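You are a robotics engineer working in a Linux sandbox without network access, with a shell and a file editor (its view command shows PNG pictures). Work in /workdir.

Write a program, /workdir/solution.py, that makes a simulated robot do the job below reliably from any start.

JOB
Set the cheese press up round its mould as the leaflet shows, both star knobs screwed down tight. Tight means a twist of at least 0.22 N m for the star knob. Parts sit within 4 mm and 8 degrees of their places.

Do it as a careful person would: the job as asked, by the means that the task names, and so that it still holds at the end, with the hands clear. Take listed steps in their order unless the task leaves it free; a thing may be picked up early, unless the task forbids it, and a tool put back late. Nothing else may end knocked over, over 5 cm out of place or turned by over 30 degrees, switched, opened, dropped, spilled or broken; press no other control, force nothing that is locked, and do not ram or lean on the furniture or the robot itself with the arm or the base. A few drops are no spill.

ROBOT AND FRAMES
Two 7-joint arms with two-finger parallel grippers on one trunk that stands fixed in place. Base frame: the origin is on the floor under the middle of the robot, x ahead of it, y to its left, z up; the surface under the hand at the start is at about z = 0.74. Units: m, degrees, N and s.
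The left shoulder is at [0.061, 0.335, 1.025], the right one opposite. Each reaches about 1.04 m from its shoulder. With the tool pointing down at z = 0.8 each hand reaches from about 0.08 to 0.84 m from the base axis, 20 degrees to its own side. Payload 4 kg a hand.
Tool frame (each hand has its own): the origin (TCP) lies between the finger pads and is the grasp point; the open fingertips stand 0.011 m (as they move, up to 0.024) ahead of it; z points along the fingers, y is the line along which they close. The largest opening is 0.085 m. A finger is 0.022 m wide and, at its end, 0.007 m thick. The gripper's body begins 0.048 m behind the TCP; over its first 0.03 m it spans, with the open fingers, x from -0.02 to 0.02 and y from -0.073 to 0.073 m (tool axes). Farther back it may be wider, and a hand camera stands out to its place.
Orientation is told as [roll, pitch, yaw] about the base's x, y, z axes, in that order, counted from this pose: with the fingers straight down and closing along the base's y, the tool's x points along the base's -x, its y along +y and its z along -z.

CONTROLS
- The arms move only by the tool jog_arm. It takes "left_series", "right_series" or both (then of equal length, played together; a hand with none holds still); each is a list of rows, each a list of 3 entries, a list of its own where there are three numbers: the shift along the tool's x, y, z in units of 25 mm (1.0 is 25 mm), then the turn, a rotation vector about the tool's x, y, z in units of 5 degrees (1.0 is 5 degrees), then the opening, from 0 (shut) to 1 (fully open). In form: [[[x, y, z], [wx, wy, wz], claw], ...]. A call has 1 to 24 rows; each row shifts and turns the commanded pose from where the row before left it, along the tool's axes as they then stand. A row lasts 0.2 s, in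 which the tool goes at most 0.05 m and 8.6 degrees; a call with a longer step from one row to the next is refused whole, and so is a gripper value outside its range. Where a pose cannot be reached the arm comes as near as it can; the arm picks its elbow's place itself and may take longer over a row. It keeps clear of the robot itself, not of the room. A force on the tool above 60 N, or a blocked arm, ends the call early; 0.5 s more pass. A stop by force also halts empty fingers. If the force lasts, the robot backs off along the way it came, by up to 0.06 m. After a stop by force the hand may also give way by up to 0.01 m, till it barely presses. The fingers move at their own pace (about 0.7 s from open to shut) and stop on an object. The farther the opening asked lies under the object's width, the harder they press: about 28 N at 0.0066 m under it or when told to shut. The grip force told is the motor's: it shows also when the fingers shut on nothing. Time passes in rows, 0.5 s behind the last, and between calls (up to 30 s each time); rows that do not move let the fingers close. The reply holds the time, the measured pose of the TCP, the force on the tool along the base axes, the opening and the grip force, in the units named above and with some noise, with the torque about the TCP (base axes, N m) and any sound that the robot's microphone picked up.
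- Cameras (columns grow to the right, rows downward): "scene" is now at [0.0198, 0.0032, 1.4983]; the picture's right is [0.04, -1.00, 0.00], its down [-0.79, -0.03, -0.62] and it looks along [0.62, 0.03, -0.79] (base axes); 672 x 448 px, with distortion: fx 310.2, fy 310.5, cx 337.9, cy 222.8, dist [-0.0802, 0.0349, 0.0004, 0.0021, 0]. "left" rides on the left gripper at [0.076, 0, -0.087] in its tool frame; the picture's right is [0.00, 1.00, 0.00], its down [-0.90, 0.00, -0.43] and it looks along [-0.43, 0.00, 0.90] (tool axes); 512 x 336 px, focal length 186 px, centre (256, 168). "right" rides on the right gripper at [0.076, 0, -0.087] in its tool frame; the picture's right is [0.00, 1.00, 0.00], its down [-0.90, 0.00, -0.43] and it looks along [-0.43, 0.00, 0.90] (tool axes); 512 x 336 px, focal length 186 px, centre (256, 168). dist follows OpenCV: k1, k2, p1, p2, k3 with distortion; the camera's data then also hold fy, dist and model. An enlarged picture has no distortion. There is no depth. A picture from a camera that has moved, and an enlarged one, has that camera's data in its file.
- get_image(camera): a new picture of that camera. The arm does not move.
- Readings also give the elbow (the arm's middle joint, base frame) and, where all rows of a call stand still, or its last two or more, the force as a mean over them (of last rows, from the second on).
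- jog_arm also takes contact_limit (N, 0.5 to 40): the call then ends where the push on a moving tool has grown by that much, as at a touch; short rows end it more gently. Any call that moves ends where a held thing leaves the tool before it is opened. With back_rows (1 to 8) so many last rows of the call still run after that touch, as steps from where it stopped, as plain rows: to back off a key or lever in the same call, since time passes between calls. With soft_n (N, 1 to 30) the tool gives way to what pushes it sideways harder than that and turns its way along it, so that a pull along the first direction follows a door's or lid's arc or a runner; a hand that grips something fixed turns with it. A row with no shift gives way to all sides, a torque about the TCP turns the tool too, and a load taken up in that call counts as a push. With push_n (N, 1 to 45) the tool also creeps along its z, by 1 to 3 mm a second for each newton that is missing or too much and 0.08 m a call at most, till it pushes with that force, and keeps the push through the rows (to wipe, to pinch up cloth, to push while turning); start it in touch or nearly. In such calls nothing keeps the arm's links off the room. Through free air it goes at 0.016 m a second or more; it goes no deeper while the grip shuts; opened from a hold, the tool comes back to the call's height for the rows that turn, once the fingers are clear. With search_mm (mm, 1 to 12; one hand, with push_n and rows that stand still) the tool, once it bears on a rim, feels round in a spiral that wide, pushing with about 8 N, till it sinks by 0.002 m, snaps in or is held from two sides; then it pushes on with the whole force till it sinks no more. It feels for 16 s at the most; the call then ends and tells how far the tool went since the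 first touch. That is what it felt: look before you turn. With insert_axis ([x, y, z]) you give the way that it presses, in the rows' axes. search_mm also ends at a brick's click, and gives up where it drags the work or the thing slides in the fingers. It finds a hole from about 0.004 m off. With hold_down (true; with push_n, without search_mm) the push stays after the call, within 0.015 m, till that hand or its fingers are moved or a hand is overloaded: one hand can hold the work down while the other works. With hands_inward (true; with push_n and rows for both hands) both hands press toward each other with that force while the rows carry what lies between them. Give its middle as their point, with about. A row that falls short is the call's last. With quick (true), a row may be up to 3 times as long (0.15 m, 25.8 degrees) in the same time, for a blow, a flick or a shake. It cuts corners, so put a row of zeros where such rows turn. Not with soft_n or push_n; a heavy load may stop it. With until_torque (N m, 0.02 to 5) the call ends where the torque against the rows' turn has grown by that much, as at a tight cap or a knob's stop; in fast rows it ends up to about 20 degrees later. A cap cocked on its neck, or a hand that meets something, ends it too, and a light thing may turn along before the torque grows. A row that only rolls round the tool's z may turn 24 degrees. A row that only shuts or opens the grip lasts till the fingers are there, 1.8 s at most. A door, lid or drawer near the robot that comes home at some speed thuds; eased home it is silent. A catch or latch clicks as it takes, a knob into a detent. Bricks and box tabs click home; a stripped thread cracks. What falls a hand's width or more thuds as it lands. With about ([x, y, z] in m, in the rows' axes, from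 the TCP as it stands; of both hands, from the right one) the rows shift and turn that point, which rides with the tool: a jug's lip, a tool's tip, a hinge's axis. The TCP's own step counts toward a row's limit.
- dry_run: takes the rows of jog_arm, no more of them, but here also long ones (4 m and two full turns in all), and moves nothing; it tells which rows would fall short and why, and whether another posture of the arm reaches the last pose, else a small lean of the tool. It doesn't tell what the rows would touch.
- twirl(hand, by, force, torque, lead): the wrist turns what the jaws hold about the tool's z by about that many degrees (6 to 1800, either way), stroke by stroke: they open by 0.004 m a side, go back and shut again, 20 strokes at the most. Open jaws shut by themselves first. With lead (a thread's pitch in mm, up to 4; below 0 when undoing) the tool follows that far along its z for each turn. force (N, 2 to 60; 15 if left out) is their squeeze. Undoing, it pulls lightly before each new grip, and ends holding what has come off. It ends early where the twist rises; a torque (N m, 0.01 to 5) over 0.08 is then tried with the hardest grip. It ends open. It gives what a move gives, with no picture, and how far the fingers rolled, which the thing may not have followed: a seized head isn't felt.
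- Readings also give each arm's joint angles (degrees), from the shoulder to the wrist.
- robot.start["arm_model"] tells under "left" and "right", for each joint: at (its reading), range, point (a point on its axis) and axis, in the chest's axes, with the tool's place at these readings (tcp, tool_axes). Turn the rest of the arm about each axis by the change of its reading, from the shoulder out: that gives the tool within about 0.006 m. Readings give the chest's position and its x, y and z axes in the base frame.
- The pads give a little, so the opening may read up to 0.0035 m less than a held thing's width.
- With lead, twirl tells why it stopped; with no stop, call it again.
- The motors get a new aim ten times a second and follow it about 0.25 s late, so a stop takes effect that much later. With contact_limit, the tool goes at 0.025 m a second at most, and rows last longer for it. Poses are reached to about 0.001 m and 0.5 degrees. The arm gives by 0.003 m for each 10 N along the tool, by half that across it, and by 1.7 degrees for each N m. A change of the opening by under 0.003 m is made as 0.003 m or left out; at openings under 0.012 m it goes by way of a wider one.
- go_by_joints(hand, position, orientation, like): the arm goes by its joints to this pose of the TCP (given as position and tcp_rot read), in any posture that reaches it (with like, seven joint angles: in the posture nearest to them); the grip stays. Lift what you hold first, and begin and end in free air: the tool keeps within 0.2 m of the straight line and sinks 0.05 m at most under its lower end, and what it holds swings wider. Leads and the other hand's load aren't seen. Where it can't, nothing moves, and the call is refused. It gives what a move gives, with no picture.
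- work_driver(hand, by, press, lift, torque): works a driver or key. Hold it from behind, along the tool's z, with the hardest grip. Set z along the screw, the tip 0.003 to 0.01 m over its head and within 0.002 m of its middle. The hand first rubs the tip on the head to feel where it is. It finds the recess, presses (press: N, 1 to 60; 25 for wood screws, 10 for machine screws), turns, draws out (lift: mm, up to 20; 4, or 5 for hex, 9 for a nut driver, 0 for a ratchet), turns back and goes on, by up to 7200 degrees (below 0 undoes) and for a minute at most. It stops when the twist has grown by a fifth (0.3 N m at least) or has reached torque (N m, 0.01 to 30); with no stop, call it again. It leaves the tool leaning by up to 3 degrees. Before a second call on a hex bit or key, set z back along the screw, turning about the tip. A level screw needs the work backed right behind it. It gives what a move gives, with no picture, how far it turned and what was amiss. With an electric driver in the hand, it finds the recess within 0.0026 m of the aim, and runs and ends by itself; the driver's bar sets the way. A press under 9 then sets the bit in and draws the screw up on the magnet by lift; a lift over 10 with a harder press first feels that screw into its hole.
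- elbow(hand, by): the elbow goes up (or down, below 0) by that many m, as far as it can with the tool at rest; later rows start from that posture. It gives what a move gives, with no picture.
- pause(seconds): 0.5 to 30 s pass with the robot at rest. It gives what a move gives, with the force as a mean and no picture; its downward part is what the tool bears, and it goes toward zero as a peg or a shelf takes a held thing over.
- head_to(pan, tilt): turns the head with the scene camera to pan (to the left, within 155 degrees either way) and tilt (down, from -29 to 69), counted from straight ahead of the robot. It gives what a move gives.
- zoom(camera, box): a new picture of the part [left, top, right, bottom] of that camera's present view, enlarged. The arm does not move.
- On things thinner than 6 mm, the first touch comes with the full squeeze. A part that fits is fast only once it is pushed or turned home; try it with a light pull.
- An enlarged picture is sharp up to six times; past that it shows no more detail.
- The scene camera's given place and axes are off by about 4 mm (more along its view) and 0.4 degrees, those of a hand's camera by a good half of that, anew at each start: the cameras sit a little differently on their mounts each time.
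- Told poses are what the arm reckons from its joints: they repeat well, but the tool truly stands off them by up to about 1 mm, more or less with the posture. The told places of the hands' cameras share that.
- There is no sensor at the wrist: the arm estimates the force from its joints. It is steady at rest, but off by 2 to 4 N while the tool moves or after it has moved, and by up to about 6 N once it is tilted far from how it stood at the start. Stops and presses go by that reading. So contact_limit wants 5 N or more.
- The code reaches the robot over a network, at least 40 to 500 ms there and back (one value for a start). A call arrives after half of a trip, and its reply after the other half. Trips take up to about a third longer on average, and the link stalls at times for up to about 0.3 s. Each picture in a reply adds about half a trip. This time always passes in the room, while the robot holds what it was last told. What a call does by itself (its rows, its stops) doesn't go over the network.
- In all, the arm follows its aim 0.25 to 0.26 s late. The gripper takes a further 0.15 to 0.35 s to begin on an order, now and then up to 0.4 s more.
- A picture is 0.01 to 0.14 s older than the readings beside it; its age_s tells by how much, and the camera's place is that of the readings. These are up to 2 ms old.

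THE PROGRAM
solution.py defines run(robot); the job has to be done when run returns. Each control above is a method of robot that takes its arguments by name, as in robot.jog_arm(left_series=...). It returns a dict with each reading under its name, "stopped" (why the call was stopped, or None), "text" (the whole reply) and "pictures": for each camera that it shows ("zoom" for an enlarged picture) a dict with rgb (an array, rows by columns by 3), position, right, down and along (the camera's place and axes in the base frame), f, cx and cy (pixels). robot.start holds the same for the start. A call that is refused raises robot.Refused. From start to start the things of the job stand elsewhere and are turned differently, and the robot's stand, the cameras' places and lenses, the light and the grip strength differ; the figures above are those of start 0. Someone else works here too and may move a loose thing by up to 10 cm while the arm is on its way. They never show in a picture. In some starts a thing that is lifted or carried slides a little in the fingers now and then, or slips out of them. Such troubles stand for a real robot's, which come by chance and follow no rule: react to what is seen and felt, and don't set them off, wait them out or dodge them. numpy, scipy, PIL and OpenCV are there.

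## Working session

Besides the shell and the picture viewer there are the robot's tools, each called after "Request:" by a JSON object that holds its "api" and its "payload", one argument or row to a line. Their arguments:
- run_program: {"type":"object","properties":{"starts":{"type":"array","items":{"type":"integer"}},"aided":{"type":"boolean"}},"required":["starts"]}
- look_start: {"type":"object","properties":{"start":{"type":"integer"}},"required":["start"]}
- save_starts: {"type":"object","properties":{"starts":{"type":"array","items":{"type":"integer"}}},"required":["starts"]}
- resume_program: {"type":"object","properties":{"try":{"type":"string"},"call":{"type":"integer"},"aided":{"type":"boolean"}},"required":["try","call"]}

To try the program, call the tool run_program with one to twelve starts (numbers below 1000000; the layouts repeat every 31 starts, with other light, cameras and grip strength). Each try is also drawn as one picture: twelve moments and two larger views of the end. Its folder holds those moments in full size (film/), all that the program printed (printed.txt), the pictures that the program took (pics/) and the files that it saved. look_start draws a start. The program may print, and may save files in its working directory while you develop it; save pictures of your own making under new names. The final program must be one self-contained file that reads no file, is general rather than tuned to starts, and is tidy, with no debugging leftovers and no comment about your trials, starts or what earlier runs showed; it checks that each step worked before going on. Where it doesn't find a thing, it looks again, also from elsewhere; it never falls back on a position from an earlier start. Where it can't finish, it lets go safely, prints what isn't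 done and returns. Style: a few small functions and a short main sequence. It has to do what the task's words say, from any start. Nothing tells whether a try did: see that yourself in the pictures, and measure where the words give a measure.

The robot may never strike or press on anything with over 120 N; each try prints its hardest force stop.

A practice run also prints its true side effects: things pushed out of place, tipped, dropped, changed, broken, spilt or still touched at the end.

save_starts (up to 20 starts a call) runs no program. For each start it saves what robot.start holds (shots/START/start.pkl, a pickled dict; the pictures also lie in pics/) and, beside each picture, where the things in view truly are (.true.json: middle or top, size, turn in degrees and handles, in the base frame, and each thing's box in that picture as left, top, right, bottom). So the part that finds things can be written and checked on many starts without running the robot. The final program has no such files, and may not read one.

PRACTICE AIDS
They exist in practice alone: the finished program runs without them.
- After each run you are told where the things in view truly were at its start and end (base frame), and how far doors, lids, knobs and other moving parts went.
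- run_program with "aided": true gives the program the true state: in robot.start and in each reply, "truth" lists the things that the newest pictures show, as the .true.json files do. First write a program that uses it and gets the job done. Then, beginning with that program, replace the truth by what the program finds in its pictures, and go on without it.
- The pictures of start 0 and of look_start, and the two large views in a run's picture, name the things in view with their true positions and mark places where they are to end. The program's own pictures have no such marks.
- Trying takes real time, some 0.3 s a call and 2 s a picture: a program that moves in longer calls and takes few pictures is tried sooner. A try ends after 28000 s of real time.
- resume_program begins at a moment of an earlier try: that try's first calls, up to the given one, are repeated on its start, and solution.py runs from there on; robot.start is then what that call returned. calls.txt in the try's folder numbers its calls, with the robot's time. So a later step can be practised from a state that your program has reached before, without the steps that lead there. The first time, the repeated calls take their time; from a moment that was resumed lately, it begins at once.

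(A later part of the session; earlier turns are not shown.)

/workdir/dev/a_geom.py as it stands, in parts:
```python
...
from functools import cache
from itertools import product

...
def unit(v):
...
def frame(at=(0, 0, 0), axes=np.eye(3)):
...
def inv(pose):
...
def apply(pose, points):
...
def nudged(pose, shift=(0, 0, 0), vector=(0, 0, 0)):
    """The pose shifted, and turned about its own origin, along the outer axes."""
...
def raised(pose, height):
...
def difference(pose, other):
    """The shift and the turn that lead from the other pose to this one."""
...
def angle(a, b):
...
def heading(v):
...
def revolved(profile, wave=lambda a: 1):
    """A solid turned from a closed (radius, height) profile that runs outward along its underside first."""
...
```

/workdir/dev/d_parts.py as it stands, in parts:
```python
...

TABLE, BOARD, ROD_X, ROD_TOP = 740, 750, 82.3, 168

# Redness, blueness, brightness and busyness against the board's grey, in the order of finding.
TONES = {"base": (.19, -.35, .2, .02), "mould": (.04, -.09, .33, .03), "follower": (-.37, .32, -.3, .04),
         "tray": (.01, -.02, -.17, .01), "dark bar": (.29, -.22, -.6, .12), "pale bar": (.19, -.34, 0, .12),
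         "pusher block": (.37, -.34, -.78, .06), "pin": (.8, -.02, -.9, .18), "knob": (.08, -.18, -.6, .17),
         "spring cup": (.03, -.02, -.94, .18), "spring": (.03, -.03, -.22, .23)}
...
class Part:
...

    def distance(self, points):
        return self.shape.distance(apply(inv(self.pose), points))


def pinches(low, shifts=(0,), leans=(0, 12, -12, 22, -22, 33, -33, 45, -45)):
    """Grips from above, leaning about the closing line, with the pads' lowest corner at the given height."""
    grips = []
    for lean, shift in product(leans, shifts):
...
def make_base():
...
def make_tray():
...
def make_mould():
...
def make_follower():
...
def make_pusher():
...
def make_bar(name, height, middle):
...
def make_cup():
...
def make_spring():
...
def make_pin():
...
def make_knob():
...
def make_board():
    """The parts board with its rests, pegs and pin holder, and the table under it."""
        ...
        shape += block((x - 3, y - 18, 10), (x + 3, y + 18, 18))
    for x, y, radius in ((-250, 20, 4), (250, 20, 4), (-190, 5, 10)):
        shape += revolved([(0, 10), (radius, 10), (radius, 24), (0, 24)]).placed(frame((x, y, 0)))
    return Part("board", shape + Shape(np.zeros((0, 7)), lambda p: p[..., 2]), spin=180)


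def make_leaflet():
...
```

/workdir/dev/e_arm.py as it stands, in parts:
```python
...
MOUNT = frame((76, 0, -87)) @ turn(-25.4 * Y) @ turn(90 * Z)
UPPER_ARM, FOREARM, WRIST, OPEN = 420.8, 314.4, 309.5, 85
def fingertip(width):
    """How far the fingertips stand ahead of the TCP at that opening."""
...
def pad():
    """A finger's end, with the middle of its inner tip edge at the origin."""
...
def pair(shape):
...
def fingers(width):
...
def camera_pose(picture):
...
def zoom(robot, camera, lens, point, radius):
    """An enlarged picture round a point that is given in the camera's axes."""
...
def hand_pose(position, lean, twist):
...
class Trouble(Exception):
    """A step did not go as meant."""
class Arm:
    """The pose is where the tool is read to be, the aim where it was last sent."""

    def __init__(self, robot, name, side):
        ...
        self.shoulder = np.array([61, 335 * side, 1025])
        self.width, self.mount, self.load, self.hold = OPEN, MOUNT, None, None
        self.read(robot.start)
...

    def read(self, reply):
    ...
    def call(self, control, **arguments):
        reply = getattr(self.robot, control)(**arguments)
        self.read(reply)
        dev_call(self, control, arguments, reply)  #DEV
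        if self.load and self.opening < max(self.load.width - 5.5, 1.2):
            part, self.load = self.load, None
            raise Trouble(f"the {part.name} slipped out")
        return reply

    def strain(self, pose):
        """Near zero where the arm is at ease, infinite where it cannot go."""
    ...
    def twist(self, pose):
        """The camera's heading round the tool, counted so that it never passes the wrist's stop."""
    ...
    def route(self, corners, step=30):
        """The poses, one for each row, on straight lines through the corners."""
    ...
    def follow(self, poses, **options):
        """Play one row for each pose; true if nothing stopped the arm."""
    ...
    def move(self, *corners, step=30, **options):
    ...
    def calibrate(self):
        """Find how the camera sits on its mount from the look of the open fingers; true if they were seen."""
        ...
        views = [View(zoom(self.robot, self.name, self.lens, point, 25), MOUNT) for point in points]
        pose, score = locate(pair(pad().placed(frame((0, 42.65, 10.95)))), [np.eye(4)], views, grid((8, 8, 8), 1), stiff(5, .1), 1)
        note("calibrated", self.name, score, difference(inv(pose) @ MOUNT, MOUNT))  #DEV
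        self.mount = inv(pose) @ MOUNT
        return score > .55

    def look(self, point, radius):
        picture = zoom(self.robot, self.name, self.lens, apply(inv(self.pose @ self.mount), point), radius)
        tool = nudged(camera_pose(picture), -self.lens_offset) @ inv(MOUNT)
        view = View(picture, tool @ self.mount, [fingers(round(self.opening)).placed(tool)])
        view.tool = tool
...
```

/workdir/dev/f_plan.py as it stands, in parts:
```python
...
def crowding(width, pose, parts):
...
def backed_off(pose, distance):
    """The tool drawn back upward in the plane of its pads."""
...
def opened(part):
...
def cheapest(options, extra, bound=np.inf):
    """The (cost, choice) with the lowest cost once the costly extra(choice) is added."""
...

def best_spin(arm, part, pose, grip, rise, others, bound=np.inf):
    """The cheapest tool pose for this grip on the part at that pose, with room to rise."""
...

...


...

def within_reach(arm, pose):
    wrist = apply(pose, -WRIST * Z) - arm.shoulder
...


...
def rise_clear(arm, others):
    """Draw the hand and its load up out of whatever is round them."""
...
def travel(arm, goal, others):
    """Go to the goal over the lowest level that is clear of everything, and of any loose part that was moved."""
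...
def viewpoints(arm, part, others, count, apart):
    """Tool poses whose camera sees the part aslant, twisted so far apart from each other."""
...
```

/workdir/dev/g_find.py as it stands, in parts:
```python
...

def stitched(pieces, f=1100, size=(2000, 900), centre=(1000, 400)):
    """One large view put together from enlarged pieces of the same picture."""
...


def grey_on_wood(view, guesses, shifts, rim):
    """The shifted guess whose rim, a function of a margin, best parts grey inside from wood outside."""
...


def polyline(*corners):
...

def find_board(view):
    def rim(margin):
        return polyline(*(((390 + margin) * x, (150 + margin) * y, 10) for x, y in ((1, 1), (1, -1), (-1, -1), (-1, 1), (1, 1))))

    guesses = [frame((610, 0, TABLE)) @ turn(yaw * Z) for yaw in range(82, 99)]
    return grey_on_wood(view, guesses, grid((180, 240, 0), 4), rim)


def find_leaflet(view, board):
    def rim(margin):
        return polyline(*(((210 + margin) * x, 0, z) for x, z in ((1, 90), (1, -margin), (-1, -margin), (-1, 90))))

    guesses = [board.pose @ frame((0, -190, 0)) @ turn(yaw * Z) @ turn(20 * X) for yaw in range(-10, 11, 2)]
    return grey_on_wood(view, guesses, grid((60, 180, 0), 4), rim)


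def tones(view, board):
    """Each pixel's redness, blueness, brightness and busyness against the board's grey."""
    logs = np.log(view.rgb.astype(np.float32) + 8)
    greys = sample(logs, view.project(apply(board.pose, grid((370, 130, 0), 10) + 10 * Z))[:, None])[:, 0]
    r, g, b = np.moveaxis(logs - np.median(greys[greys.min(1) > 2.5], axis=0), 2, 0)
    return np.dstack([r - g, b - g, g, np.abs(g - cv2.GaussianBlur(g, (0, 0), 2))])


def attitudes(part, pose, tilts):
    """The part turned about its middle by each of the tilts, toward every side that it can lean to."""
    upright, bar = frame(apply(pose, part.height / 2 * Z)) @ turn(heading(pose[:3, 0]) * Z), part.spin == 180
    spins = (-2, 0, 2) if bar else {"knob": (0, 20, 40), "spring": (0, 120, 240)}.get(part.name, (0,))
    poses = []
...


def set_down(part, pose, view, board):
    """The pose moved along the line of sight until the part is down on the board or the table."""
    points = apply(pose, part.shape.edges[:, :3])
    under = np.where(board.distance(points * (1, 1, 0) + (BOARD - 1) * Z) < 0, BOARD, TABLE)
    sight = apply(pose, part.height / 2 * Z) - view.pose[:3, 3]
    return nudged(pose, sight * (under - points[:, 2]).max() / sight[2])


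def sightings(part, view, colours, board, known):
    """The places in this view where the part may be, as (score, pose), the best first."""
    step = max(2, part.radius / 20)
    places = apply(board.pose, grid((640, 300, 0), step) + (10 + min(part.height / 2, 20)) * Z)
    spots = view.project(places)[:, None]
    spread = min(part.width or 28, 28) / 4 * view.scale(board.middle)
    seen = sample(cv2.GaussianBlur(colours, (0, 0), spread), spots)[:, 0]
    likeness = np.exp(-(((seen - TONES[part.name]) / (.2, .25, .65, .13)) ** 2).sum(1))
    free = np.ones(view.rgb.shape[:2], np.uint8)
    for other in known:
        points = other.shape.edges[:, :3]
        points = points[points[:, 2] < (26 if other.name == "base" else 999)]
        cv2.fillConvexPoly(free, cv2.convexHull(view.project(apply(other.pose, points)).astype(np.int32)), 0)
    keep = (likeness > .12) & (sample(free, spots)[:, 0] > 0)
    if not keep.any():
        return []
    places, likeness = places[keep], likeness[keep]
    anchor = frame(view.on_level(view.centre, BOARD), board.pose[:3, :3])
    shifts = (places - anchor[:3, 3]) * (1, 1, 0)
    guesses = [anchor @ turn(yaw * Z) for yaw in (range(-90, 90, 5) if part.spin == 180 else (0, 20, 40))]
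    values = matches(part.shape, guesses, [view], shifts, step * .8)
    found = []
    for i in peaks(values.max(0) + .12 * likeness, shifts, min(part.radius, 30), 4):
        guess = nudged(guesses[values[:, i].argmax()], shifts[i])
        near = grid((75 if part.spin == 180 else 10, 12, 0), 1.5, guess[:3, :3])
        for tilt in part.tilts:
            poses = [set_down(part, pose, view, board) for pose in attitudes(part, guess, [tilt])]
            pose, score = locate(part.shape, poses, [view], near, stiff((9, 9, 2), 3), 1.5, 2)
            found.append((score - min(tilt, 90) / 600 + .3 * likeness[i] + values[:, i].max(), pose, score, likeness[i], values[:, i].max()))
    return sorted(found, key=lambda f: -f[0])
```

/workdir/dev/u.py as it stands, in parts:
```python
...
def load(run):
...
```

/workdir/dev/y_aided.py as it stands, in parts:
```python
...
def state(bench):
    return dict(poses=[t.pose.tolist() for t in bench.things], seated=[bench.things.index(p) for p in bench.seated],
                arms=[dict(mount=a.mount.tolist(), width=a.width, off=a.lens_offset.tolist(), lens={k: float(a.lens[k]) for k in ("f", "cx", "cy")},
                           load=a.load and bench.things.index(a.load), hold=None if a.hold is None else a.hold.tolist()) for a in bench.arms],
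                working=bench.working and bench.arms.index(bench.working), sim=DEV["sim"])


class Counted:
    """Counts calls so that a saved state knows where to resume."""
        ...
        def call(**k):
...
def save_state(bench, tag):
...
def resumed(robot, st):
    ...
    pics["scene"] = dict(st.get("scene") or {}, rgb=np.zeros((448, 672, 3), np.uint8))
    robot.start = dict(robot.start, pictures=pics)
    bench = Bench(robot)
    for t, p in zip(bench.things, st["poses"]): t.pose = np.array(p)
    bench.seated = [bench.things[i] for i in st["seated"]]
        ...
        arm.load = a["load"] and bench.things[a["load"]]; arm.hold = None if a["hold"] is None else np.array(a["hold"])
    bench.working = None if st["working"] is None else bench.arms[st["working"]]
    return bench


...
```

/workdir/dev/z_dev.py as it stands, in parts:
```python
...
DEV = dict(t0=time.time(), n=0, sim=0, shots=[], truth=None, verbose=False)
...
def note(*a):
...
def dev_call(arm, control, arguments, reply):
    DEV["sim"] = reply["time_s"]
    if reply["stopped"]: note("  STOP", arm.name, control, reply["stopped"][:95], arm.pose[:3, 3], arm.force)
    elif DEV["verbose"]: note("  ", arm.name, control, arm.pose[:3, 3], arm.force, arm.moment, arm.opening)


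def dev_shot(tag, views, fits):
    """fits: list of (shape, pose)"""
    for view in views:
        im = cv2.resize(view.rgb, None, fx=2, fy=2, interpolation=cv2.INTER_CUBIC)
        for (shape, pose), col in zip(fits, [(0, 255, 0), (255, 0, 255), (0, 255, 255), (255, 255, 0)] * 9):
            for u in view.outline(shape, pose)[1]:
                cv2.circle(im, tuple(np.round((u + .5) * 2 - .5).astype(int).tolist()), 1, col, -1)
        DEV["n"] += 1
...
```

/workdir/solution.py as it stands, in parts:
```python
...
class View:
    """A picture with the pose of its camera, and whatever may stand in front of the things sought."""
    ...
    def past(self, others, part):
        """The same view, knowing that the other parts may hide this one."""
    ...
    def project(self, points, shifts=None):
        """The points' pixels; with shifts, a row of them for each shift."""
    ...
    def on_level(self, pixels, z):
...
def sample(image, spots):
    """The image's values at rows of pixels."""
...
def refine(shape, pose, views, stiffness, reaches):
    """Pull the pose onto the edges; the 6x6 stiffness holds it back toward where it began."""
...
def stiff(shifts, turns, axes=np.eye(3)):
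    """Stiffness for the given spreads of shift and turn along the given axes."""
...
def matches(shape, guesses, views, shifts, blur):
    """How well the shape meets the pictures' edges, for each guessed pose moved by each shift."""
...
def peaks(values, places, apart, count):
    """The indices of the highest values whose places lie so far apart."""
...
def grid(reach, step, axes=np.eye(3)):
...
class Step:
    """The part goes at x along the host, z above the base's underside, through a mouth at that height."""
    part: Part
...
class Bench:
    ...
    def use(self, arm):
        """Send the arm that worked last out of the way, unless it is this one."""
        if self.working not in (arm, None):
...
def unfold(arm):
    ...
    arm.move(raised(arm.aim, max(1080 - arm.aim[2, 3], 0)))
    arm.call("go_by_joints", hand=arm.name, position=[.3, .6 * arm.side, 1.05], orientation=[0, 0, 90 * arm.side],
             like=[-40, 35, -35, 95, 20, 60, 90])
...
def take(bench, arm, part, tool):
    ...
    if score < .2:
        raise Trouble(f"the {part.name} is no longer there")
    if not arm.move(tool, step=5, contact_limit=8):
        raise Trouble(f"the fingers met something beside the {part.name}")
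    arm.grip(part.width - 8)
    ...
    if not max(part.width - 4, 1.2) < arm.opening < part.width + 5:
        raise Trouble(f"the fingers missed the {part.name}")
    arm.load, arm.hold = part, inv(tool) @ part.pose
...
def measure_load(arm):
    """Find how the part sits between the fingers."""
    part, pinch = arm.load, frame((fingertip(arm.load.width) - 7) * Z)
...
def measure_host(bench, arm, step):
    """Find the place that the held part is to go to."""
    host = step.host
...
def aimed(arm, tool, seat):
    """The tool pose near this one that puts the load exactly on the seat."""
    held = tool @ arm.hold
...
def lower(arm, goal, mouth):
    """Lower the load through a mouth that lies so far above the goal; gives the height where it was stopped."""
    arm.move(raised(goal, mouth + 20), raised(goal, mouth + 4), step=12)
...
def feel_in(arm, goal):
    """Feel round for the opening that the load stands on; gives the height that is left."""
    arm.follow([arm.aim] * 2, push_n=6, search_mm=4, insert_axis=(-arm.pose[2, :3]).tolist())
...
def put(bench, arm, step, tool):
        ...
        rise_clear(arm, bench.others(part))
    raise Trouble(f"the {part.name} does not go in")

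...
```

```bash
cd /workdir; python3 - <<'E'
def sub(f,a,b):
    s=open(f).read(); assert a in s,(f,a); open(f,'w').write(s.replace(a,b))
f='dev/d_parts.py'
sub(f,'''    for x, y, radius in ((-250, 20, 4), (250, 20, 4), (-190, 5, 10)):
        shape += revolved([(0, 10), (radius, 10), (radius, 24), (0, 24)]).placed(frame((x, y, 0)))''','''    for x, y, radius, top in ((-255, 25, 5.5, 20), (255, 25, 5.5, 20), (-190, 5, 11, 24)):
        shape += revolved([(0, 10), (radius, 10), (radius, top), (0, top)]).placed(frame((x, y, 0)))''')
sub(f,'TABLE, BOARD, ROD_X, ROD_TOP = 740, 750, 82.3, 168','TABLE, BOARD, ROD_X, ROD_TOP = 740, 750, 82.3, 168\nKNOB_SEAT, PITCH, TURNS = 156.5, 1.25, 6')
sub(f,'''TONES = {"base": (.19, -.35, .2, .02), "mould"''','''TONES = {"mould"''')
sub(f,'''    def distance(self, points):
        return self.shape.distance(apply(inv(self.pose), points))
''','''    def distance(self, points):
        return self.shape.distance(apply(inv(self.pose), points))

    def twins(self):
        """The poses in which the part looks as it does now; a spring may be used either way up."""
        return [self.pose, self.pose @ frame(30.1 * Z) @ turn(180 * X)] if self.name == "spring" else [self.pose]
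''')
f='dev/e_arm.py'
sub(f,'''        reply = getattr(self.robot, control)(**arguments)
        self.read(reply)
        dev_call(self, control, arguments, reply)  #DEV
        if self.load and self.opening < max(self.load.width - 5.5, 1.2):''','''        try:
            reply = getattr(self.robot, control)(**arguments)
        except self.robot.Refused as refusal:
            raise Trouble(f"the {self.name} arm refused to move: {refusal}")
        self.read(reply)
        dev_call(self, control, arguments, reply)  #DEV
        if self.load and (self.opening < max(self.load.width - 5.5, 1.2) or "left the tool" in str(reply["stopped"])):''')
sub(f,'''self.width, self.mount, self.load, self.hold = OPEN, MOUNT, None, None''','''self.width, self.mount, self.load, self.hold, self.source = OPEN, MOUNT, None, None, None''')
sub(f,'''    """The pose is where the tool is read to be, the aim where it was last sent."""''','''    """The pose is where the tool is read to be, the aim where it was last sent.
    The hold is the load's pose in the tool, the source the tool's pose as it took the load."""''')
sub(f,'''        pose, score = locate(pair(pad().placed(frame((0, 42.65, 10.95)))), [np.eye(4)], views, grid((8, 8, 8), 1), stiff(5, .1), 1)
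        note("calibrated", self.name, score, difference(inv(pose) @ MOUNT, MOUNT))  #DEV
        self.mount = inv(pose) @ MOUNT
        return score > .55
''','''        pads = pair(pad().placed(frame((0, 42.65, 10.95))))
        pose, score = locate(pads, [np.eye(4)], views, grid((8, 8, 10), 1), stiff(5, .1), 1)
        note("calibrated", self.name, score, difference(inv(pose) @ MOUNT, MOUNT))  #DEV
        if score > .55:
            self.mount = inv(pose) @ MOUNT
        return score > .55

    def placed(self, picture):
        """The tool's pose as this picture of its camera was taken."""
        return nudged(camera_pose(picture), -self.lens_offset) @ inv(MOUNT)
''')
sub(f,'''        tool = nudged(camera_pose(picture), -self.lens_offset) @ inv(MOUNT)
        view =''','''        tool = self.placed(picture)
        view =''')

f='dev/f_plan.py'
s=open(f).read()
a=s.index('def best_spin'); b=s.index('def within_reach')
s=s[:a]+'''def best_spin(arm, part, pose, spin, grip, rise, others, bound):
    """The cheapest tool pose for this grip on the part at that pose, with room to rise."""
    def extra(tool):
        cost = max(crowding(width, tool, others) for width in (part.width, opened(part)))
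        return cost if cost == np.inf else cost + max(crowding(opened(part), backed_off(tool, height), others)
                                                      for height in np.arange(20, rise, 20))

    tools = [pose @ turn(by * Z) @ grip @ frame(-fingertip(part.width) * Z) for by in range(0, 360, spin)]
    return cheapest([(arm.strain(tool) + arm.strain(raised(tool, rise)), tool) for tool in tools], extra, bound)


def plan_carry(arms, part, seat, rise, others):
    """The arm, the part's pose and the tool poses with which to take the part and to put it on its seat."""
    best = np.inf, None
    for (cost, grip), arm, pose in product(sorted(part.grips, key=lambda g: g[0]), arms, part.twins()):
        cost += max(-arm.side * pose[1, 3], 0) / 100 + .5 * (arm is not arms[0])
        taking, take = best_spin(arm, part, pose, part.spin, grip, 45, others, best[0] - cost)
        if take is not None:
            putting, put = best_spin(arm, part, seat, part.spin, grip, rise, others, best[0] - cost - taking)
            if put is not None:
                best = cost + taking + putting, (arm, pose, take, put)
    note("plan", part.name, best[0], best[1] and (best[1][0].name, angle(best[1][2][:3, 2], -Z), angle(best[1][3][:3, 2], -Z), best[1][0].twist(best[1][2]), best[1][0].twist(best[1][3])))  #DEV
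    if best[1] is None:
        raise Trouble(f"no way was found to carry the {part.name}")
    return best[1]


def swung(tool, pivot, by):
    """The tool turned clockwise about the upright through the pivot."""
    return frame(pivot) @ turn(-by * Z) @ frame(-pivot) @ tool


def plan_strokes(arms, knob, others):
    """The arm, the tool pose that starts each stroke on the knob, and the stroke's angle."""
    pivot, options = knob.pose[:3, 3], []
    for (cost, grip), arm in product(knob.grips, arms):
        first = knob.pose @ grip @ frame(-fingertip(knob.width) * Z)
        tools = [swung(first, pivot, by) for by in range(0, 600, 20)]
        strains = [arm.strain(tool) for tool in tools]
        options += [(cost + 600 / (20 * count) + max(strains[i:i + count + 1]) + .5 * (arm is not arms[0]), (arm, tools[i:i + count + 1]))
                    for i, count in product(range(0, 18, 3), (3, 6, 9, 12))]

    def extra(choice):
        return max(crowding(opened(knob), raised(tool, -PITCH * TURNS), others) for tool in choice[1])

    cost, choice = cheapest(options, extra)
    if choice is None:
        raise Trouble("no way was found to turn the knob")
    arm, tools = choice
    note("strokes", cost, arm.name, angle(tools[0][:3, 2], -Z), arm.twist(tools[0]), 20 * (len(tools) - 1))  #DEV
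    return arm, tools[0], 20 * (len(tools) - 1)


'''+s[b:]
open(f,'w').write(s)

f='dev/g_find.py'
s=open(f).read()
a=s.index('def stitched'); b=s.index('def grey_on_wood')
s=s[:a]+'''def mosaic(robot, camera, lens, f, top):
    """One large view put together from enlarged pieces of the camera's picture, from that slope downward."""
    pieces = [zoom(robot, camera, lens, (x, top + y, 1), .2) for x, y in product((-.55, 0, .55), (.19, .54))]
    size, centre = (int(1.64 * f), int(.73 * f)), np.array([.82, -top]) * f
    total = np.full((*size[::-1], 4), 1e-6, np.float32)
    for piece in pieces:
        weight = np.outer(*(np.bartlett(n) for n in piece["rgb"].shape[:2]))[..., None]
        scale = f / piece["f"]
        shift = centre - .5 - scale * (np.array([piece["cx"], piece["cy"]]) - .5)
        total += cv2.warpAffine(np.dstack([piece["rgb"] * weight, weight]), np.c_[scale * np.eye(2), shift], size)
    picture = dict(pieces[0], rgb=(total[..., :3] / total[..., 3:]).astype(np.uint8), f=f, cx=centre[0], cy=centre[1])
    return View(picture, camera_pose(picture), faint=.45)


'''+s[b:]
a=s.index('def find_board')
s=s[:a]+'''def find_board(view):
    """The board's pose as this view has it, and how clearly it shows."""
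    def rim(margin):
        corners = (1, 1), (1, -1), (-1, -1), (-1, 1), (1, 1)
        return polyline(*(((390 + margin) * x, (150 + margin) * y, 10) for x, y in corners))

    guesses = [frame((610, 0, TABLE)) @ turn(yaw * Z) for yaw in range(80, 101)]
    pose, contrast = grey_on_wood(view, guesses, grid((180, 240, 0), 4), rim)
    return refine(make_board().shape, pose, [view], stiff(3, .3), (5, 4, 3, 2, 2, 1.5)), contrast


def find_leaflet(view, board):
    def rim(margin):
        return polyline(*(((210 + margin) * x, 0, z) for x, z in ((1, 90), (1, -margin), (-1, -margin), (-1, 90))))

    guesses = [board.pose @ frame((0, -190, 0)) @ turn(yaw * Z) @ turn(20 * X) for yaw in range(-10, 11, 2)]
    return grey_on_wood(view, guesses, grid((60, 180, 0), 4), rim)[0]


def tones(view, board):
    """Each pixel's redness, blueness, brightness and busyness against the board's grey."""
    logs = np.log(view.rgb.astype(np.float32) + 8)
    greys = sample(logs, view.project(apply(board.pose, grid((370, 130, 0), 10) + 10 * Z))[:, None])[:, 0]
    r, g, b = np.moveaxis(logs - np.median(greys[greys.min(1) > 2.5], axis=0), 2, 0)
    return np.dstack([r - g, b - g, g, np.abs(g - cv2.GaussianBlur(g, (0, 0), 2))])


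'''+s[s.index('def attitudes'):s.index('def set_down')]+'''def set_down(part, pose, view, board):
    """The pose moved along the line of sight until the part is down on the board or the table."""
    points = apply(pose, part.shape.edges[:, :3])
    under = np.where(board.distance(points * (1, 1, 0) + (BOARD - 1) * Z) < 0, BOARD, TABLE)
    sight = apply(pose, part.height / 2 * Z) - view.pose[:3, 3]
    return nudged(pose, sight * (under - points[:, 2]).max() / sight[2])


def likely_places(part, view, board, known, step):
    """The places on the table whose colour may be the part's and that no known part takes up, with their likeness."""
    places = apply(board.pose, grid((550, 255, 0), step) + (0, -30, 10 + min(part.height / 2, 20)))
    spots = view.project(places)[:, None]
    free = np.ones(view.rgb.shape[:2], np.uint8)
    for other in known:
        corners = view.project(apply(other.pose, other.shape.edges[:, :3])).clip(-9999, 9999)
        cv2.fillConvexPoly(free, cv2.convexHull(corners.astype(np.int32)), 0)
    likeness = sample(free, spots)[:, 0].astype(float)
    if part.name in TONES:
        spread = min(part.width, 28) / 4 * view.scale(view.on_level(view.centre, BOARD))
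        seen = sample(cv2.GaussianBlur(tones(view, board), (0, 0), spread), spots)[:, 0]
        likeness *= np.exp(-(((seen - TONES[part.name]) / (.2, .25, .65, .13)) ** 2).sum(1))
    return places[likeness > .12], likeness[likeness > .12]


def sighting(part, view, board, known):
    """The (score, pose) of the best likeness of the part in this view."""
    step, bar = max(2, part.radius / 20), part.spin == 180
    places, likeness = likely_places(part, view, board, known, step)
    found = [(0, None)]
    if len(places):
        anchor = frame(view.on_level(view.centre, BOARD), board.pose[:3, :3])
        shifts = (places - anchor[:3, 3]) * (1, 1, 0)
        guesses = [anchor @ turn(yaw * Z) for yaw in (range(-90, 90, 5) if bar else (0, 20, 40))]
        values = matches(part.shape, guesses, [view], shifts, step * .8)
        for i, tilt in product(peaks(values.max(0) + .12 * likeness, shifts, min(part.radius, 30), 4), part.tilts):
            guess = nudged(guesses[values[:, i].argmax()], shifts[i])
            poses = [set_down(part, pose, view, board) for pose in attitudes(part, guess, [tilt])]
            near = grid((75 if bar else 10, 12, 0), 1.5, guess[:3, :3])
            pose, score = locate(part.shape, poses, [view], near, stiff((9, 9, 2), 3), 1.5, 2)
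            found.append((score - tilt / 600 + .3 * likeness[i] + values[:, i].max(), pose))
    return max(found, key=lambda option: option[0])
'''
open(f,'w').write(s)
E
cat > dev/h_job.py <<'E'


# ---------------------------------------------------------------- the bench

@dataclass
class Step:
    """The part goes at x along the host, z above the base's underside, through a mouth at that height."""
    part: Part
    host: Part
    x: float
    z: float
    mouth: float

    def seat(self, base):
        x, y, _ = apply(self.host.pose, self.x * X)
        return frame((x, y, base.pose[2, 3] + self.z)) @ turn(heading(base.pose[:3, 0]) * Z)


class Bench:
    """The robot and all that it knows of the things on the table."""

    def __init__(self, robot):
        self.robot = robot
        self.arms = [Arm(robot, "left", 1), Arm(robot, "right", -1)]
        self.board, self.leaflet, self.base = make_board(), make_leaflet(), make_base()
        base, tray, mould, follower = self.base, make_tray(), make_mould(), make_follower()
        pale, rods = make_bar("pale bar", 14, 4.37), (ROD_X, -ROD_X)
        self.steps = [Step(tray, base, 0, 20, 25),
                      Step(mould, tray, 0, 24.8, 28.5),
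                      Step(follower, mould, 0, 54.3, 74.8),
                      Step(make_pusher(), follower, 0, 62.5, 86.3),
                      Step(pale, base, 0, 96.5, ROD_TOP),
                      *(Step(make_cup(), base, x, 110.5, ROD_TOP) for x in rods),
                      *(Step(make_spring(), base, x, 114.5, ROD_TOP) for x in rods),
                      Step(make_pin(), pale, 0, 100.5, 110.5),
                      Step(make_bar("dark bar", 12, 5), base, 0, 144.5, ROD_TOP),
                      *(Step(make_knob(), base, x, KNOB_SEAT + PITCH * TURNS, ROD_TOP) for x in rods)]
        self.things = [self.board, self.leaflet, base, *(step.part for step in self.steps)]
        self.seated, self.working, self.head_fix = [], None, np.eye(4)

    def others(self, *skipped):
        return [thing for thing in self.things if thing.pose is not None and thing not in skipped]

    def use(self, arm):
        """Send the arm that worked last out of the way, unless it is this one."""
        if self.working not in (arm, None):
            travel(self.working, parked(self.working), self.others(self.working.load))
        self.working = arm
        self.arms.sort(key=lambda other: other is not arm)

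    def shift(self, things, change):
        for thing in things:
            thing.pose = change @ thing.pose

    def shift_base(self, pose):
        self.shift([self.base, *self.seated], pose @ inv(self.base.pose))

    def look(self, arm, part, point=None, radius=None):
        """A close view of the part, or of a point in its axes."""
        point = part.middle if point is None else apply(part.pose, point)
        return arm.look(point, radius or part.radius * .8 + 16).past(self.others(part, self.board), part)


def parked(arm):
    return hand_pose((300, 600 * arm.side, 1050), (0, 0, 0), -60 * arm.side)


def level(pose, z):
    return frame((*pose[:2, 3], z)) @ turn(heading(pose[:3, 0]) * Z)


# ---------------------------------------------------------------- looking

def overview(bench):
    """What the head sees, with both arms out of its way."""
    bench.use(None)
    view = mosaic(bench.robot, "scene", bench.robot.start["pictures"]["scene"], 1100, -.32)
    view.pose = bench.head_fix @ view.pose
    return view


def side_view(bench, arm):
    """What this hand sees from high over its end of the board."""
    bench.use(arm)
    over = apply(bench.board.pose, (330 * arm.side, 40, 330))
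    travel(arm, within_reach(arm, hand_pose(over, (0, 0, 0), 90 * arm.side)), bench.others())
    view = mosaic(bench.robot, arm.name, arm.lens, 550, -.66)
    view.pose = arm.pose @ arm.mount
    return view


def survey(bench, view):
    """Find the base and every loose part."""
    pose = sighting(bench.base, view, bench.board, [bench.leaflet])[1]
    if bench.base.pose is None:
        bench.base.pose = level(pose, BOARD)
    elif np.linalg.norm(difference(pose, bench.base.pose)[[0, 1, 5]]) > 8:
        bench.shift_base(level(pose, BOARD))
    known = [bench.leaflet, *bench.seated]
    for name in TONES:
        parts, poses = [part for part in bench.things if part.name == name and part not in bench.seated], []
        for part in parts:
            score, part.pose = sighting(part, view, bench.board, known)
            note("  survey", name, score, None if part.pose is None else (part.middle, angle(part.pose[:3, 2], Z)))  #DEV
            if part.pose is not None:
                known.append(part)
                poses.append(part.pose)
        for part, pose in zip_longest(parts, sorted(poses, key=lambda pose: -pose[1, 3])):
            part.pose = pose
    dev_shot("survey", [view], [(thing.shape, thing.pose) for thing in bench.others()], 1)  #DEV


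def look_from_the_sides(bench, part):
    known = [bench.leaflet, *bench.seated]
    views = [side_view(bench, arm) for arm in list(bench.arms)]
    score, part.pose = max((sighting(part, view, bench.board, known) for view in views), key=lambda option: option[0])
    note("  sides", part.name, score, None if part.pose is None else part.middle)  #DEV
    dev_shot("sides", views, [] if part.pose is None else [(part.shape, part.pose)], 1)  #DEV


def bedded(pose):
    """The pose set exactly flat on the table, the board or the board's rests, if it nearly is."""
    for z in (TABLE, BOARD, BOARD + 8):
        if abs(pose[2, 3] - z) < 2.5 and angle(pose[:3, 2], Z) < 2.5:
            return level(pose, z)
    return pose


def inspect(bench, part):
    """Measure a part from close by, from two sides."""
    if part.pose is None:
        raise Trouble(f"the {part.name} is not to be seen")
    arm = min(bench.arms, key=lambda arm: np.linalg.norm(part.middle - arm.shoulder) - 60 * (arm is bench.working))
    bench.use(arm)
    views = []
    for pose in viewpoints(arm, part, bench.others(part), 2, 75):
        travel(arm, pose, bench.others())
        views.append(bench.look(arm, part, radius=part.radius * .8 + 22))
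    fits = [locate(part.shape, attitudes(part, part.pose, [tilt]), views, grid((15, 12, 9), 1.5), stiff(10, 8), 1.5, 3)
            for tilt in part.tilts]
    note("  tilts", [(round(float(angle(p[:3, 2], Z))), round(float(s), 2)) for p, s in fits])  #DEV
    pose = max(fits, key=lambda fit: fit[1])[0]
    spins = {"knob": range(0, 60, 12), "spring": range(0, 360, 30)}.get(part.name, [0])
    pose, score = locate(part.shape, [pose @ turn(spin * Z) for spin in spins], views, grid((2, 2, 3), .7), stiff(10, (10, 10, 5)), .8)
    note("inspect", part.name, score, len(views), pose[:3, 3], angle(pose[:3, 2], Z), apply(pose, part.height / 2 * Z) - part.middle)  #DEV
    dev_shot("see " + part.name, views, [(part.shape, pose)])  #DEV
    if score < .28:
        raise Trouble(f"the {part.name} is not where it was seen")
    return bedded(pose)


def get_ready(bench):
    """Bring the arms into their working posture, find everything, and square the head's view with the hands'."""
    for arm in bench.arms:
        calibrated = arm.calibrate()
        arm.move(raised(arm.aim, max(1080 - arm.aim[2, 3], 0)))
        arm.call("go_by_joints", hand=arm.name, position=[.3, .6 * arm.side, 1.05], orientation=[0, 0, 90 * arm.side],
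                 like=[-40, 35, -35, 95, 20, 60, 90])
        calibrated or arm.calibrate()
    bench.robot.head_to(pan=0, tilt=50)
    view = overview(bench)
    seen, contrast = find_board(view)
    bench.board.pose = level(seen, TABLE)
    bench.head_fix = bench.board.pose @ inv(seen)
    view.pose = bench.head_fix @ view.pose
    bench.leaflet.pose = find_leaflet(view, bench.board)
    note("board", contrast, bench.board.pose[:3, 3], heading(bench.board.pose[:3, 0]), bench.leaflet.pose[:3, 3])  #DEV
    survey(bench, view)
    change = level(inspect(bench, bench.base), BOARD) @ inv(bench.base.pose)
    bench.shift(bench.others(), change)
    bench.head_fix = change @ bench.head_fix


# ---------------------------------------------------------------- carrying

def take(bench, arm, part, tool):
    bench.use(arm)
    arm.width = opened(part)
    travel(arm, backed_off(tool, 35), bench.others())
    view = bench.look(arm, part)
    pose, score = locate(part.shape, [part.pose], [view], grid((3, 3, 0), .7), stiff(1, .5))
    note("check", part.name, score, difference(pose, part.pose))  #DEV
    dev_shot("check " + part.name, [view], [(part.shape, pose)])  #DEV
    if score < .2:
        raise Trouble(f"the {part.name} is no longer there")
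    if not arm.move(tool, step=5, contact_limit=8):
        raise Trouble(f"the fingers met something beside the {part.name}")
    arm.grip(part.width - 8)
    note("grip", part.name, arm.opening, arm.force, difference(arm.pose, tool))  #DEV
    if not max(part.width - 4, 1.2) < arm.opening < part.width + 5:
        raise Trouble(f"the fingers missed the {part.name}")
    arm.load, arm.hold, arm.source = part, inv(tool) @ part.pose, tool
    rise_clear(arm, bench.others(part))


def measure_load(arm):
    """Find how the part sits between the fingers."""
    part, pinch = arm.load, frame((fingertip(arm.load.width) - 7) * Z)
    part.pose = arm.pose @ arm.hold
    spots = [(part.middle, part.radius + 9)]
    if part.spin == 180:
        spots = [(apply(part.pose, (x, 0, 10)), 32) for x in (0, 80 * np.sign(arm.hold[0, 0]))]
    views = [arm.look(*spot) for spot in spots]
    tool = views[0].tool
    shape, axes = part.shape.placed(inv(pinch) @ arm.hold), tool[:3, :3]
    droops, play, spreads = ((0,), 0, ((1, .1, .5), (.7, 2, .7))) if part.name != "tray" else ((-2, 0, 2, 4), 2, (3, 3))
    fits = []
    for swings, reach in ((0, -3, 3), (4, play, 6)), ((0, -4, 4, -8, 8, -13, 13), (10, play, 12)):
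        guesses = [tool @ pinch @ turn((x, y, 0)) for x, y in product(droops, swings)]
        fits.append(locate(shape, guesses, views, grid(reach, .7, axes), stiff(*spreads, axes), .8, 8))
        if fits[-1][1] > .48:
            break
    pose, score = max(fits, key=lambda fit: fit[1])
    note("held", part.name, score, len(fits), difference(inv(tool @ pinch) @ pose, np.eye(4)), arm.opening)  #DEV
    dev_shot("held " + part.name, views, [(shape, pose)])  #DEV
    if score < .25:
        raise Trouble(f"the {part.name} has shifted in the fingers")
    arm.hold = inv(tool) @ pose @ inv(pinch) @ arm.hold
    part.pose = tool @ arm.hold


def measure_host(bench, arm, step):
    """Find the place that the held part is to go to."""
    host, is_base = step.host, step.host is bench.base
    spots = [((0, 0, 20), 110) if is_base else ((0, 0, min(host.height, 20)), max(1.3 * step.part.radius, 36))]
    if step.mouth == ROD_TOP:
        near = ROD_X * np.sign(apply(inv(host.pose) @ arm.pose, 76 * X)[0])
        spots.append(((step.x or near, 0, ROD_TOP - 10), 26))
    views = [bench.look(arm, host, *spot) for spot in spots]
    pose, score = locate(host.shape, [host.pose], views, grid((7, 7, 0), .6), stiff((5, 5, .02), (.01, .01, 1 if is_base else .01)))
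    note("host", host.name, score, difference(pose, host.pose), apply(inv(bench.base.pose), pose[:3, 3]))  #DEV
    dev_shot("host " + host.name, views, [(host.shape, pose)])  #DEV
    if score < .25:
        raise Trouble(f"the {host.name} is not where it was")
    if is_base:
        bench.shift_base(pose)
    host.pose = pose


def aimed(arm, tool, seat):
    """The tool pose near this one that puts the load exactly on the seat."""
    held = tool @ arm.hold
    tool = turn(unit(np.cross(held[:3, 2], seat[:3, 2])) * angle(held[:3, 2], seat[:3, 2])) @ tool
    if arm.load.spin == 180:
        tool = turn(((heading(seat[:3, 0]) - heading((tool @ arm.hold)[:3, 0]) + 90) % 180 - 90) * Z) @ tool
    return nudged(tool, seat[:3, 3] - (tool @ arm.hold)[:3, 3])


def lower(arm, goal, mouth):
    """Lower the load through a mouth that lies so far above the goal; gives the height where it was stopped."""
    arm.move(raised(goal, mouth + 20), raised(goal, mouth + 4), step=12)
    note("above", difference(arm.pose, raised(goal, mouth + 4)))  #DEV
    heights = [mouth + 3]
    while heights[-1] > 0:
        heights.append(heights[-1] - (1 if heights[-1] > mouth - 6 else 1.3 if heights[-1] < 12 else 4))
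    f0 = arm.force  #DEV
    arm.follow([raised(goal, height) for height in heights], contact_limit=6)
    note("lowered", difference(arm.pose, goal), f0, arm.force, arm.moment)  #DEV
    return arm.pose[2, 3] - goal[2, 3]


def feel_in(arm, goal):
    """Feel round for the opening that the load stands on; gives the height that is left."""
    arm.follow([arm.aim] * 2, push_n=6, search_mm=4, insert_axis=(-arm.pose[2, :3]).tolist())
    note("felt", difference(arm.pose, goal), arm.force, arm.moment)  #DEV
    return arm.pose[2, 3] - goal[2, 3]


def put(bench, arm, step, tool):
    part, mouth = step.part, step.mouth - step.z
    hover = raised(tool, mouth + 28)
    if step.mouth == ROD_TOP:
        hover = nudged(hover, -35 * X if part.spin == 180 else -15 * unit(tool[:3, 0] * (1, 1, 0)))
    for attempt in range(3):
        travel(arm, hover, bench.others(part))
        measure_load(arm)
        measure_host(bench, arm, step)
        goal = aimed(arm, tool, step.seat(bench.base))
        if lower(arm, goal, mouth) < 2.5 or attempt and feel_in(arm, goal) < 2.5:
            return
        rise_clear(arm, bench.others(part))
    raise Trouble(f"the {part.name} does not go in")


def let_go(arm, part):
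    arm.load = None
    arm.grip(opened(part))
    clear = backed_off(arm.aim, 25)
    arm.follow(arm.route([arm.aim, clear], 6) + arm.route([clear, raised(clear, 25)], 13) + [raised(clear, 25)] * 2)


def put_back(bench, arm):
    """Set the load down where it was taken from."""
    part = arm.load
    rise_clear(arm, bench.others(part))
    travel(arm, raised(arm.source, 35), bench.others(part))
    arm.move(arm.source, step=3, contact_limit=6)
    part.pose = arm.pose @ arm.hold
    let_go(arm, part)


def measure_placed(bench, arm, part):
    """The part's pose as the hand above it sees it."""
    view = bench.look(arm, part)
    pose, score = locate(part.shape, [part.pose], [view], grid((4, 4, 7 if part.name.startswith("spring") else 2), .8), stiff(2, 2))
    note("placed", part.name, score, difference(pose, part.pose), apply(inv(bench.base.pose), pose[:3, 3]), angle(pose[:3, 2], Z))  #DEV
    dev_shot("placed " + part.name, [view], [(part.shape, pose)])  #DEV
    return pose if score > .25 else None


def in_place(bench, step, pose):
    """The pale bar tips down under the first cup or spring, so these may sit low."""
    offset = pose[:3, 3] - step.seat(bench.base)[:3, 3]
    return np.linalg.norm(offset[:2]) < 3.5 and -9 < offset[2] < 2.5 and angle(pose[:3, 2], Z) < 7


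def fit_part(bench, step):
    """One attempt to bring the part to its place."""
    part = step.part
    pose = part.pose = inspect(bench, part)
    if not in_place(bench, step, pose):
        rise = step.mouth - step.z + 30
        arm, part.pose, taking, putting = plan_carry(bench.arms, part, step.seat(bench.base), rise, bench.others(part))
        take(bench, arm, part, taking)
        put(bench, arm, step, putting)
        part.pose = arm.pose @ arm.hold
        let_go(arm, part)
        pose = measure_placed(bench, arm, part)
        if pose is None or not in_place(bench, step, pose):
            pose = inspect(bench, part)
        if not in_place(bench, step, pose):
            raise Trouble(f"the {part.name} does not sit right")
    part.pose = level(pose, bench.base.pose[2, 3] + step.z)
    bench.seated.append(part)


def free_hand(bench):
    """Let go of whatever the working hand holds, and draw it clear."""
    arm = bench.working
    if arm and arm.load:
        put_back(bench, arm)
    elif arm:
        arm.grip(max(arm.opening, arm.width) + 8)
        rise_clear(arm, bench.others())


def find_again(bench, step, attempt):
    """After a trouble, work out where the part may be now."""
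    part, arm, seat = step.part, bench.working, step.seat(bench.base)
    over_seat = arm and not arm.load and np.linalg.norm((arm.pose - seat)[:2, 3]) < 50
    free_hand(bench)
    if over_seat and attempt % 2 == 0:
        part.pose = seat
    else:
        survey(bench, overview(bench))
        if part.pose is None or attempt in (2, 4):
            look_from_the_sides(bench, part)


def assemble(bench, step):
    for attempt in range(6):
        try:
            return fit_part(bench, step)
        except Trouble as trouble:
            print(f"{trouble}; looking again")
            note("TROUBLE", trouble)  #DEV
            find_again(bench, step, attempt)
    raise Trouble(f"the {step.part.name} could not be put in its place")


# ---------------------------------------------------------------- screwing down

class Strokes:
    """Turns a knob about its rod, taking a new grip at the end of each stroke."""

    def __init__(self, arm, knob, first, arc):
        self.arm, self.knob, self.first, self.arc = arm, knob, first, arc
        self.pivot, self.angle, self.total = knob.pose[:3, 3].copy(), 0, 0

    def pose(self, angle):
        return raised(swung(self.first, self.pivot, angle), -PITCH * min(self.total / 360, TURNS))

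    def swing_to(self, angle, step, **options):
        angles = np.linspace(self.angle, angle, 1 + int(np.ceil(abs(angle - self.angle) / step)))
        done = self.arm.follow([self.pose(a) for a in angles], **options)
        self.angle = angle + (0 if done else (heading((self.pose(angle) @ inv(self.arm.pose))[:3, 0]) + 90) % 360 - 90) * 1
        return done

    def regrip(self):
        """Open, go back by whole lobes, and grip again; this also takes all twist off the knob."""
        self.arm.grip(opened(self.knob))
        self.swing_to(self.angle - 60 * ((self.angle + 10) // 60), 8)
        self.arm.grip(self.knob.width - 8)

    def turn(self, by, step, torque):
        """Turn the knob on, within the present stroke; false if the twist grew by that torque."""
        before = self.angle
        done = self.swing_to(min(before + by, max(self.arc, before + 20)), step, until_torque=torque)
        self.total += self.angle - before
        note("  turned", done, self.angle - before, self.total, difference(self.arm.pose, self.pose(self.angle))[:3], self.arm.force, self.arm.moment, self.arm.opening)  #DEV
        return done


def screw_down(bench, knob):
    arm, first, arc = plan_strokes(bench.arms, knob, bench.others(knob))
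    bench.use(arm)
    arm.width = opened(knob)
    travel(arm, backed_off(first, 30), bench.others())
    if not arm.move(first, step=5, contact_limit=8):
        raise Trouble("the fingers met something beside the knob")
    strokes, free, stops = Strokes(arm, knob, first, arc), 360 * TURNS - 45, 0
    while stops < 2 and strokes.total < free + 400:
        strokes.regrip()
        before = strokes.total
        if strokes.total < free - 5:
            done = strokes.turn(free - strokes.total, 8, .45)
        else:
            done = strokes.turn(25, 2.5, .3)
            dev_truth(bench, arm)  #DEV
        stops = 0 if done else 1 if strokes.total > before + 12 else stops + 1
    let_go(arm, knob)
    knob.pose = raised(swung(knob.pose, strokes.pivot, strokes.total), -PITCH * min(strokes.total / 360, TURNS))
    pose = measure_placed(bench, arm, knob)
    if stops < 2:
        raise Trouble("the knob does not tighten")
E
sed -i 's/^from itertools import product/from itertools import product, zip_longest/' dev/a_geom.py
python3 - <<'E'
def sub(f,a,b):
    s=open(f).read(); assert a in s,(f,a); open(f,'w').write(s.replace(a,b))
f='/workdir/dev/z_dev.py'
sub(f,'def dev_shot(tag, views, fits):','def dev_shot(tag, views, fits, k=2):')
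sub(f,'fx=2, fy=2','fx=k, fy=k')
sub(f,'(u + .5) * 2 - .5','(u + .5) * k - .5')
sub(f,'''    if reply["stopped"]: note''','''    extra = [l for l in reply["text"].split("\\n") if "sound" in l or "crack" in l or "thud" in l or "click" in l]
    if extra: note("  SOUND", extra)
    if reply["stopped"]: note''')
open(f,'a').write('''

def dev_truth(bench, arm):
    T = bench.robot.get_image(camera=arm.name).get("truth") if bench.robot.start.get("truth") else []
    note("   truth", [(t["name"][-4:], t["centre"], t["yaw"], t.get("tilt")) for t in T if "knob" in t["name"] and t["centre"][2] > .85 or "base" in t["name"]])
''')
f='/workdir/dev/y_aided.py'
sub(f,'''working=bench.working and bench.arms.index(bench.working), sim=DEV["sim"])''','''working=bench.working and bench.working.name, sim=DEV["sim"], head_fix=bench.head_fix.tolist(),
                scene={k: float(bench.robot.start["pictures"]["scene"][k]) for k in ("f", "cx", "cy")})''')
sub(f,'poses=[t.pose.tolist() for t in bench.things]','poses=[None if t.pose is None else t.pose.tolist() for t in bench.things]')
sub(f,'for a in bench.arms],\n','for a in sorted(bench.arms, key=lambda a: a.name)],\n')
sub(f,'t.pose = np.array(p)','t.pose = None if p is None else np.array(p)')
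sub(f,'''    bench.working = None if st["working"] is None else bench.arms[st["working"]]''','''    bench.working = next((a for a in bench.arms if a.name == st["working"]), None)
    bench.head_fix = np.array(st["head_fix"])''')
E
cat > dev/x1.py <<'E'


def run(robot):
    bench = Bench(Counted(robot))
    try:
        get_ready(bench)
        save_state(bench, "ready")
        for step in bench.steps:
            assemble(bench, step)
            save_state(bench, step.part.name)
        for step in bench.steps[-2:]:
            screw_down(bench, step.part)
            save_state(bench, "tight")
    except Trouble as trouble:
        print("Not done:", trouble)
        note("FAILED", trouble)
    free_hand(bench)
    bench.use(None)
    print("real", time.time() - DEV["t0"], "cpu", time.process_time())
E
dev/build.sh y_aided.py x1.py; python3 -m pyflakes solution.py 2>&1 | head; python3 -c "exec(open('/workdir/solution.py').read())"
```

```text
python3.13: No module named pyflakes
```

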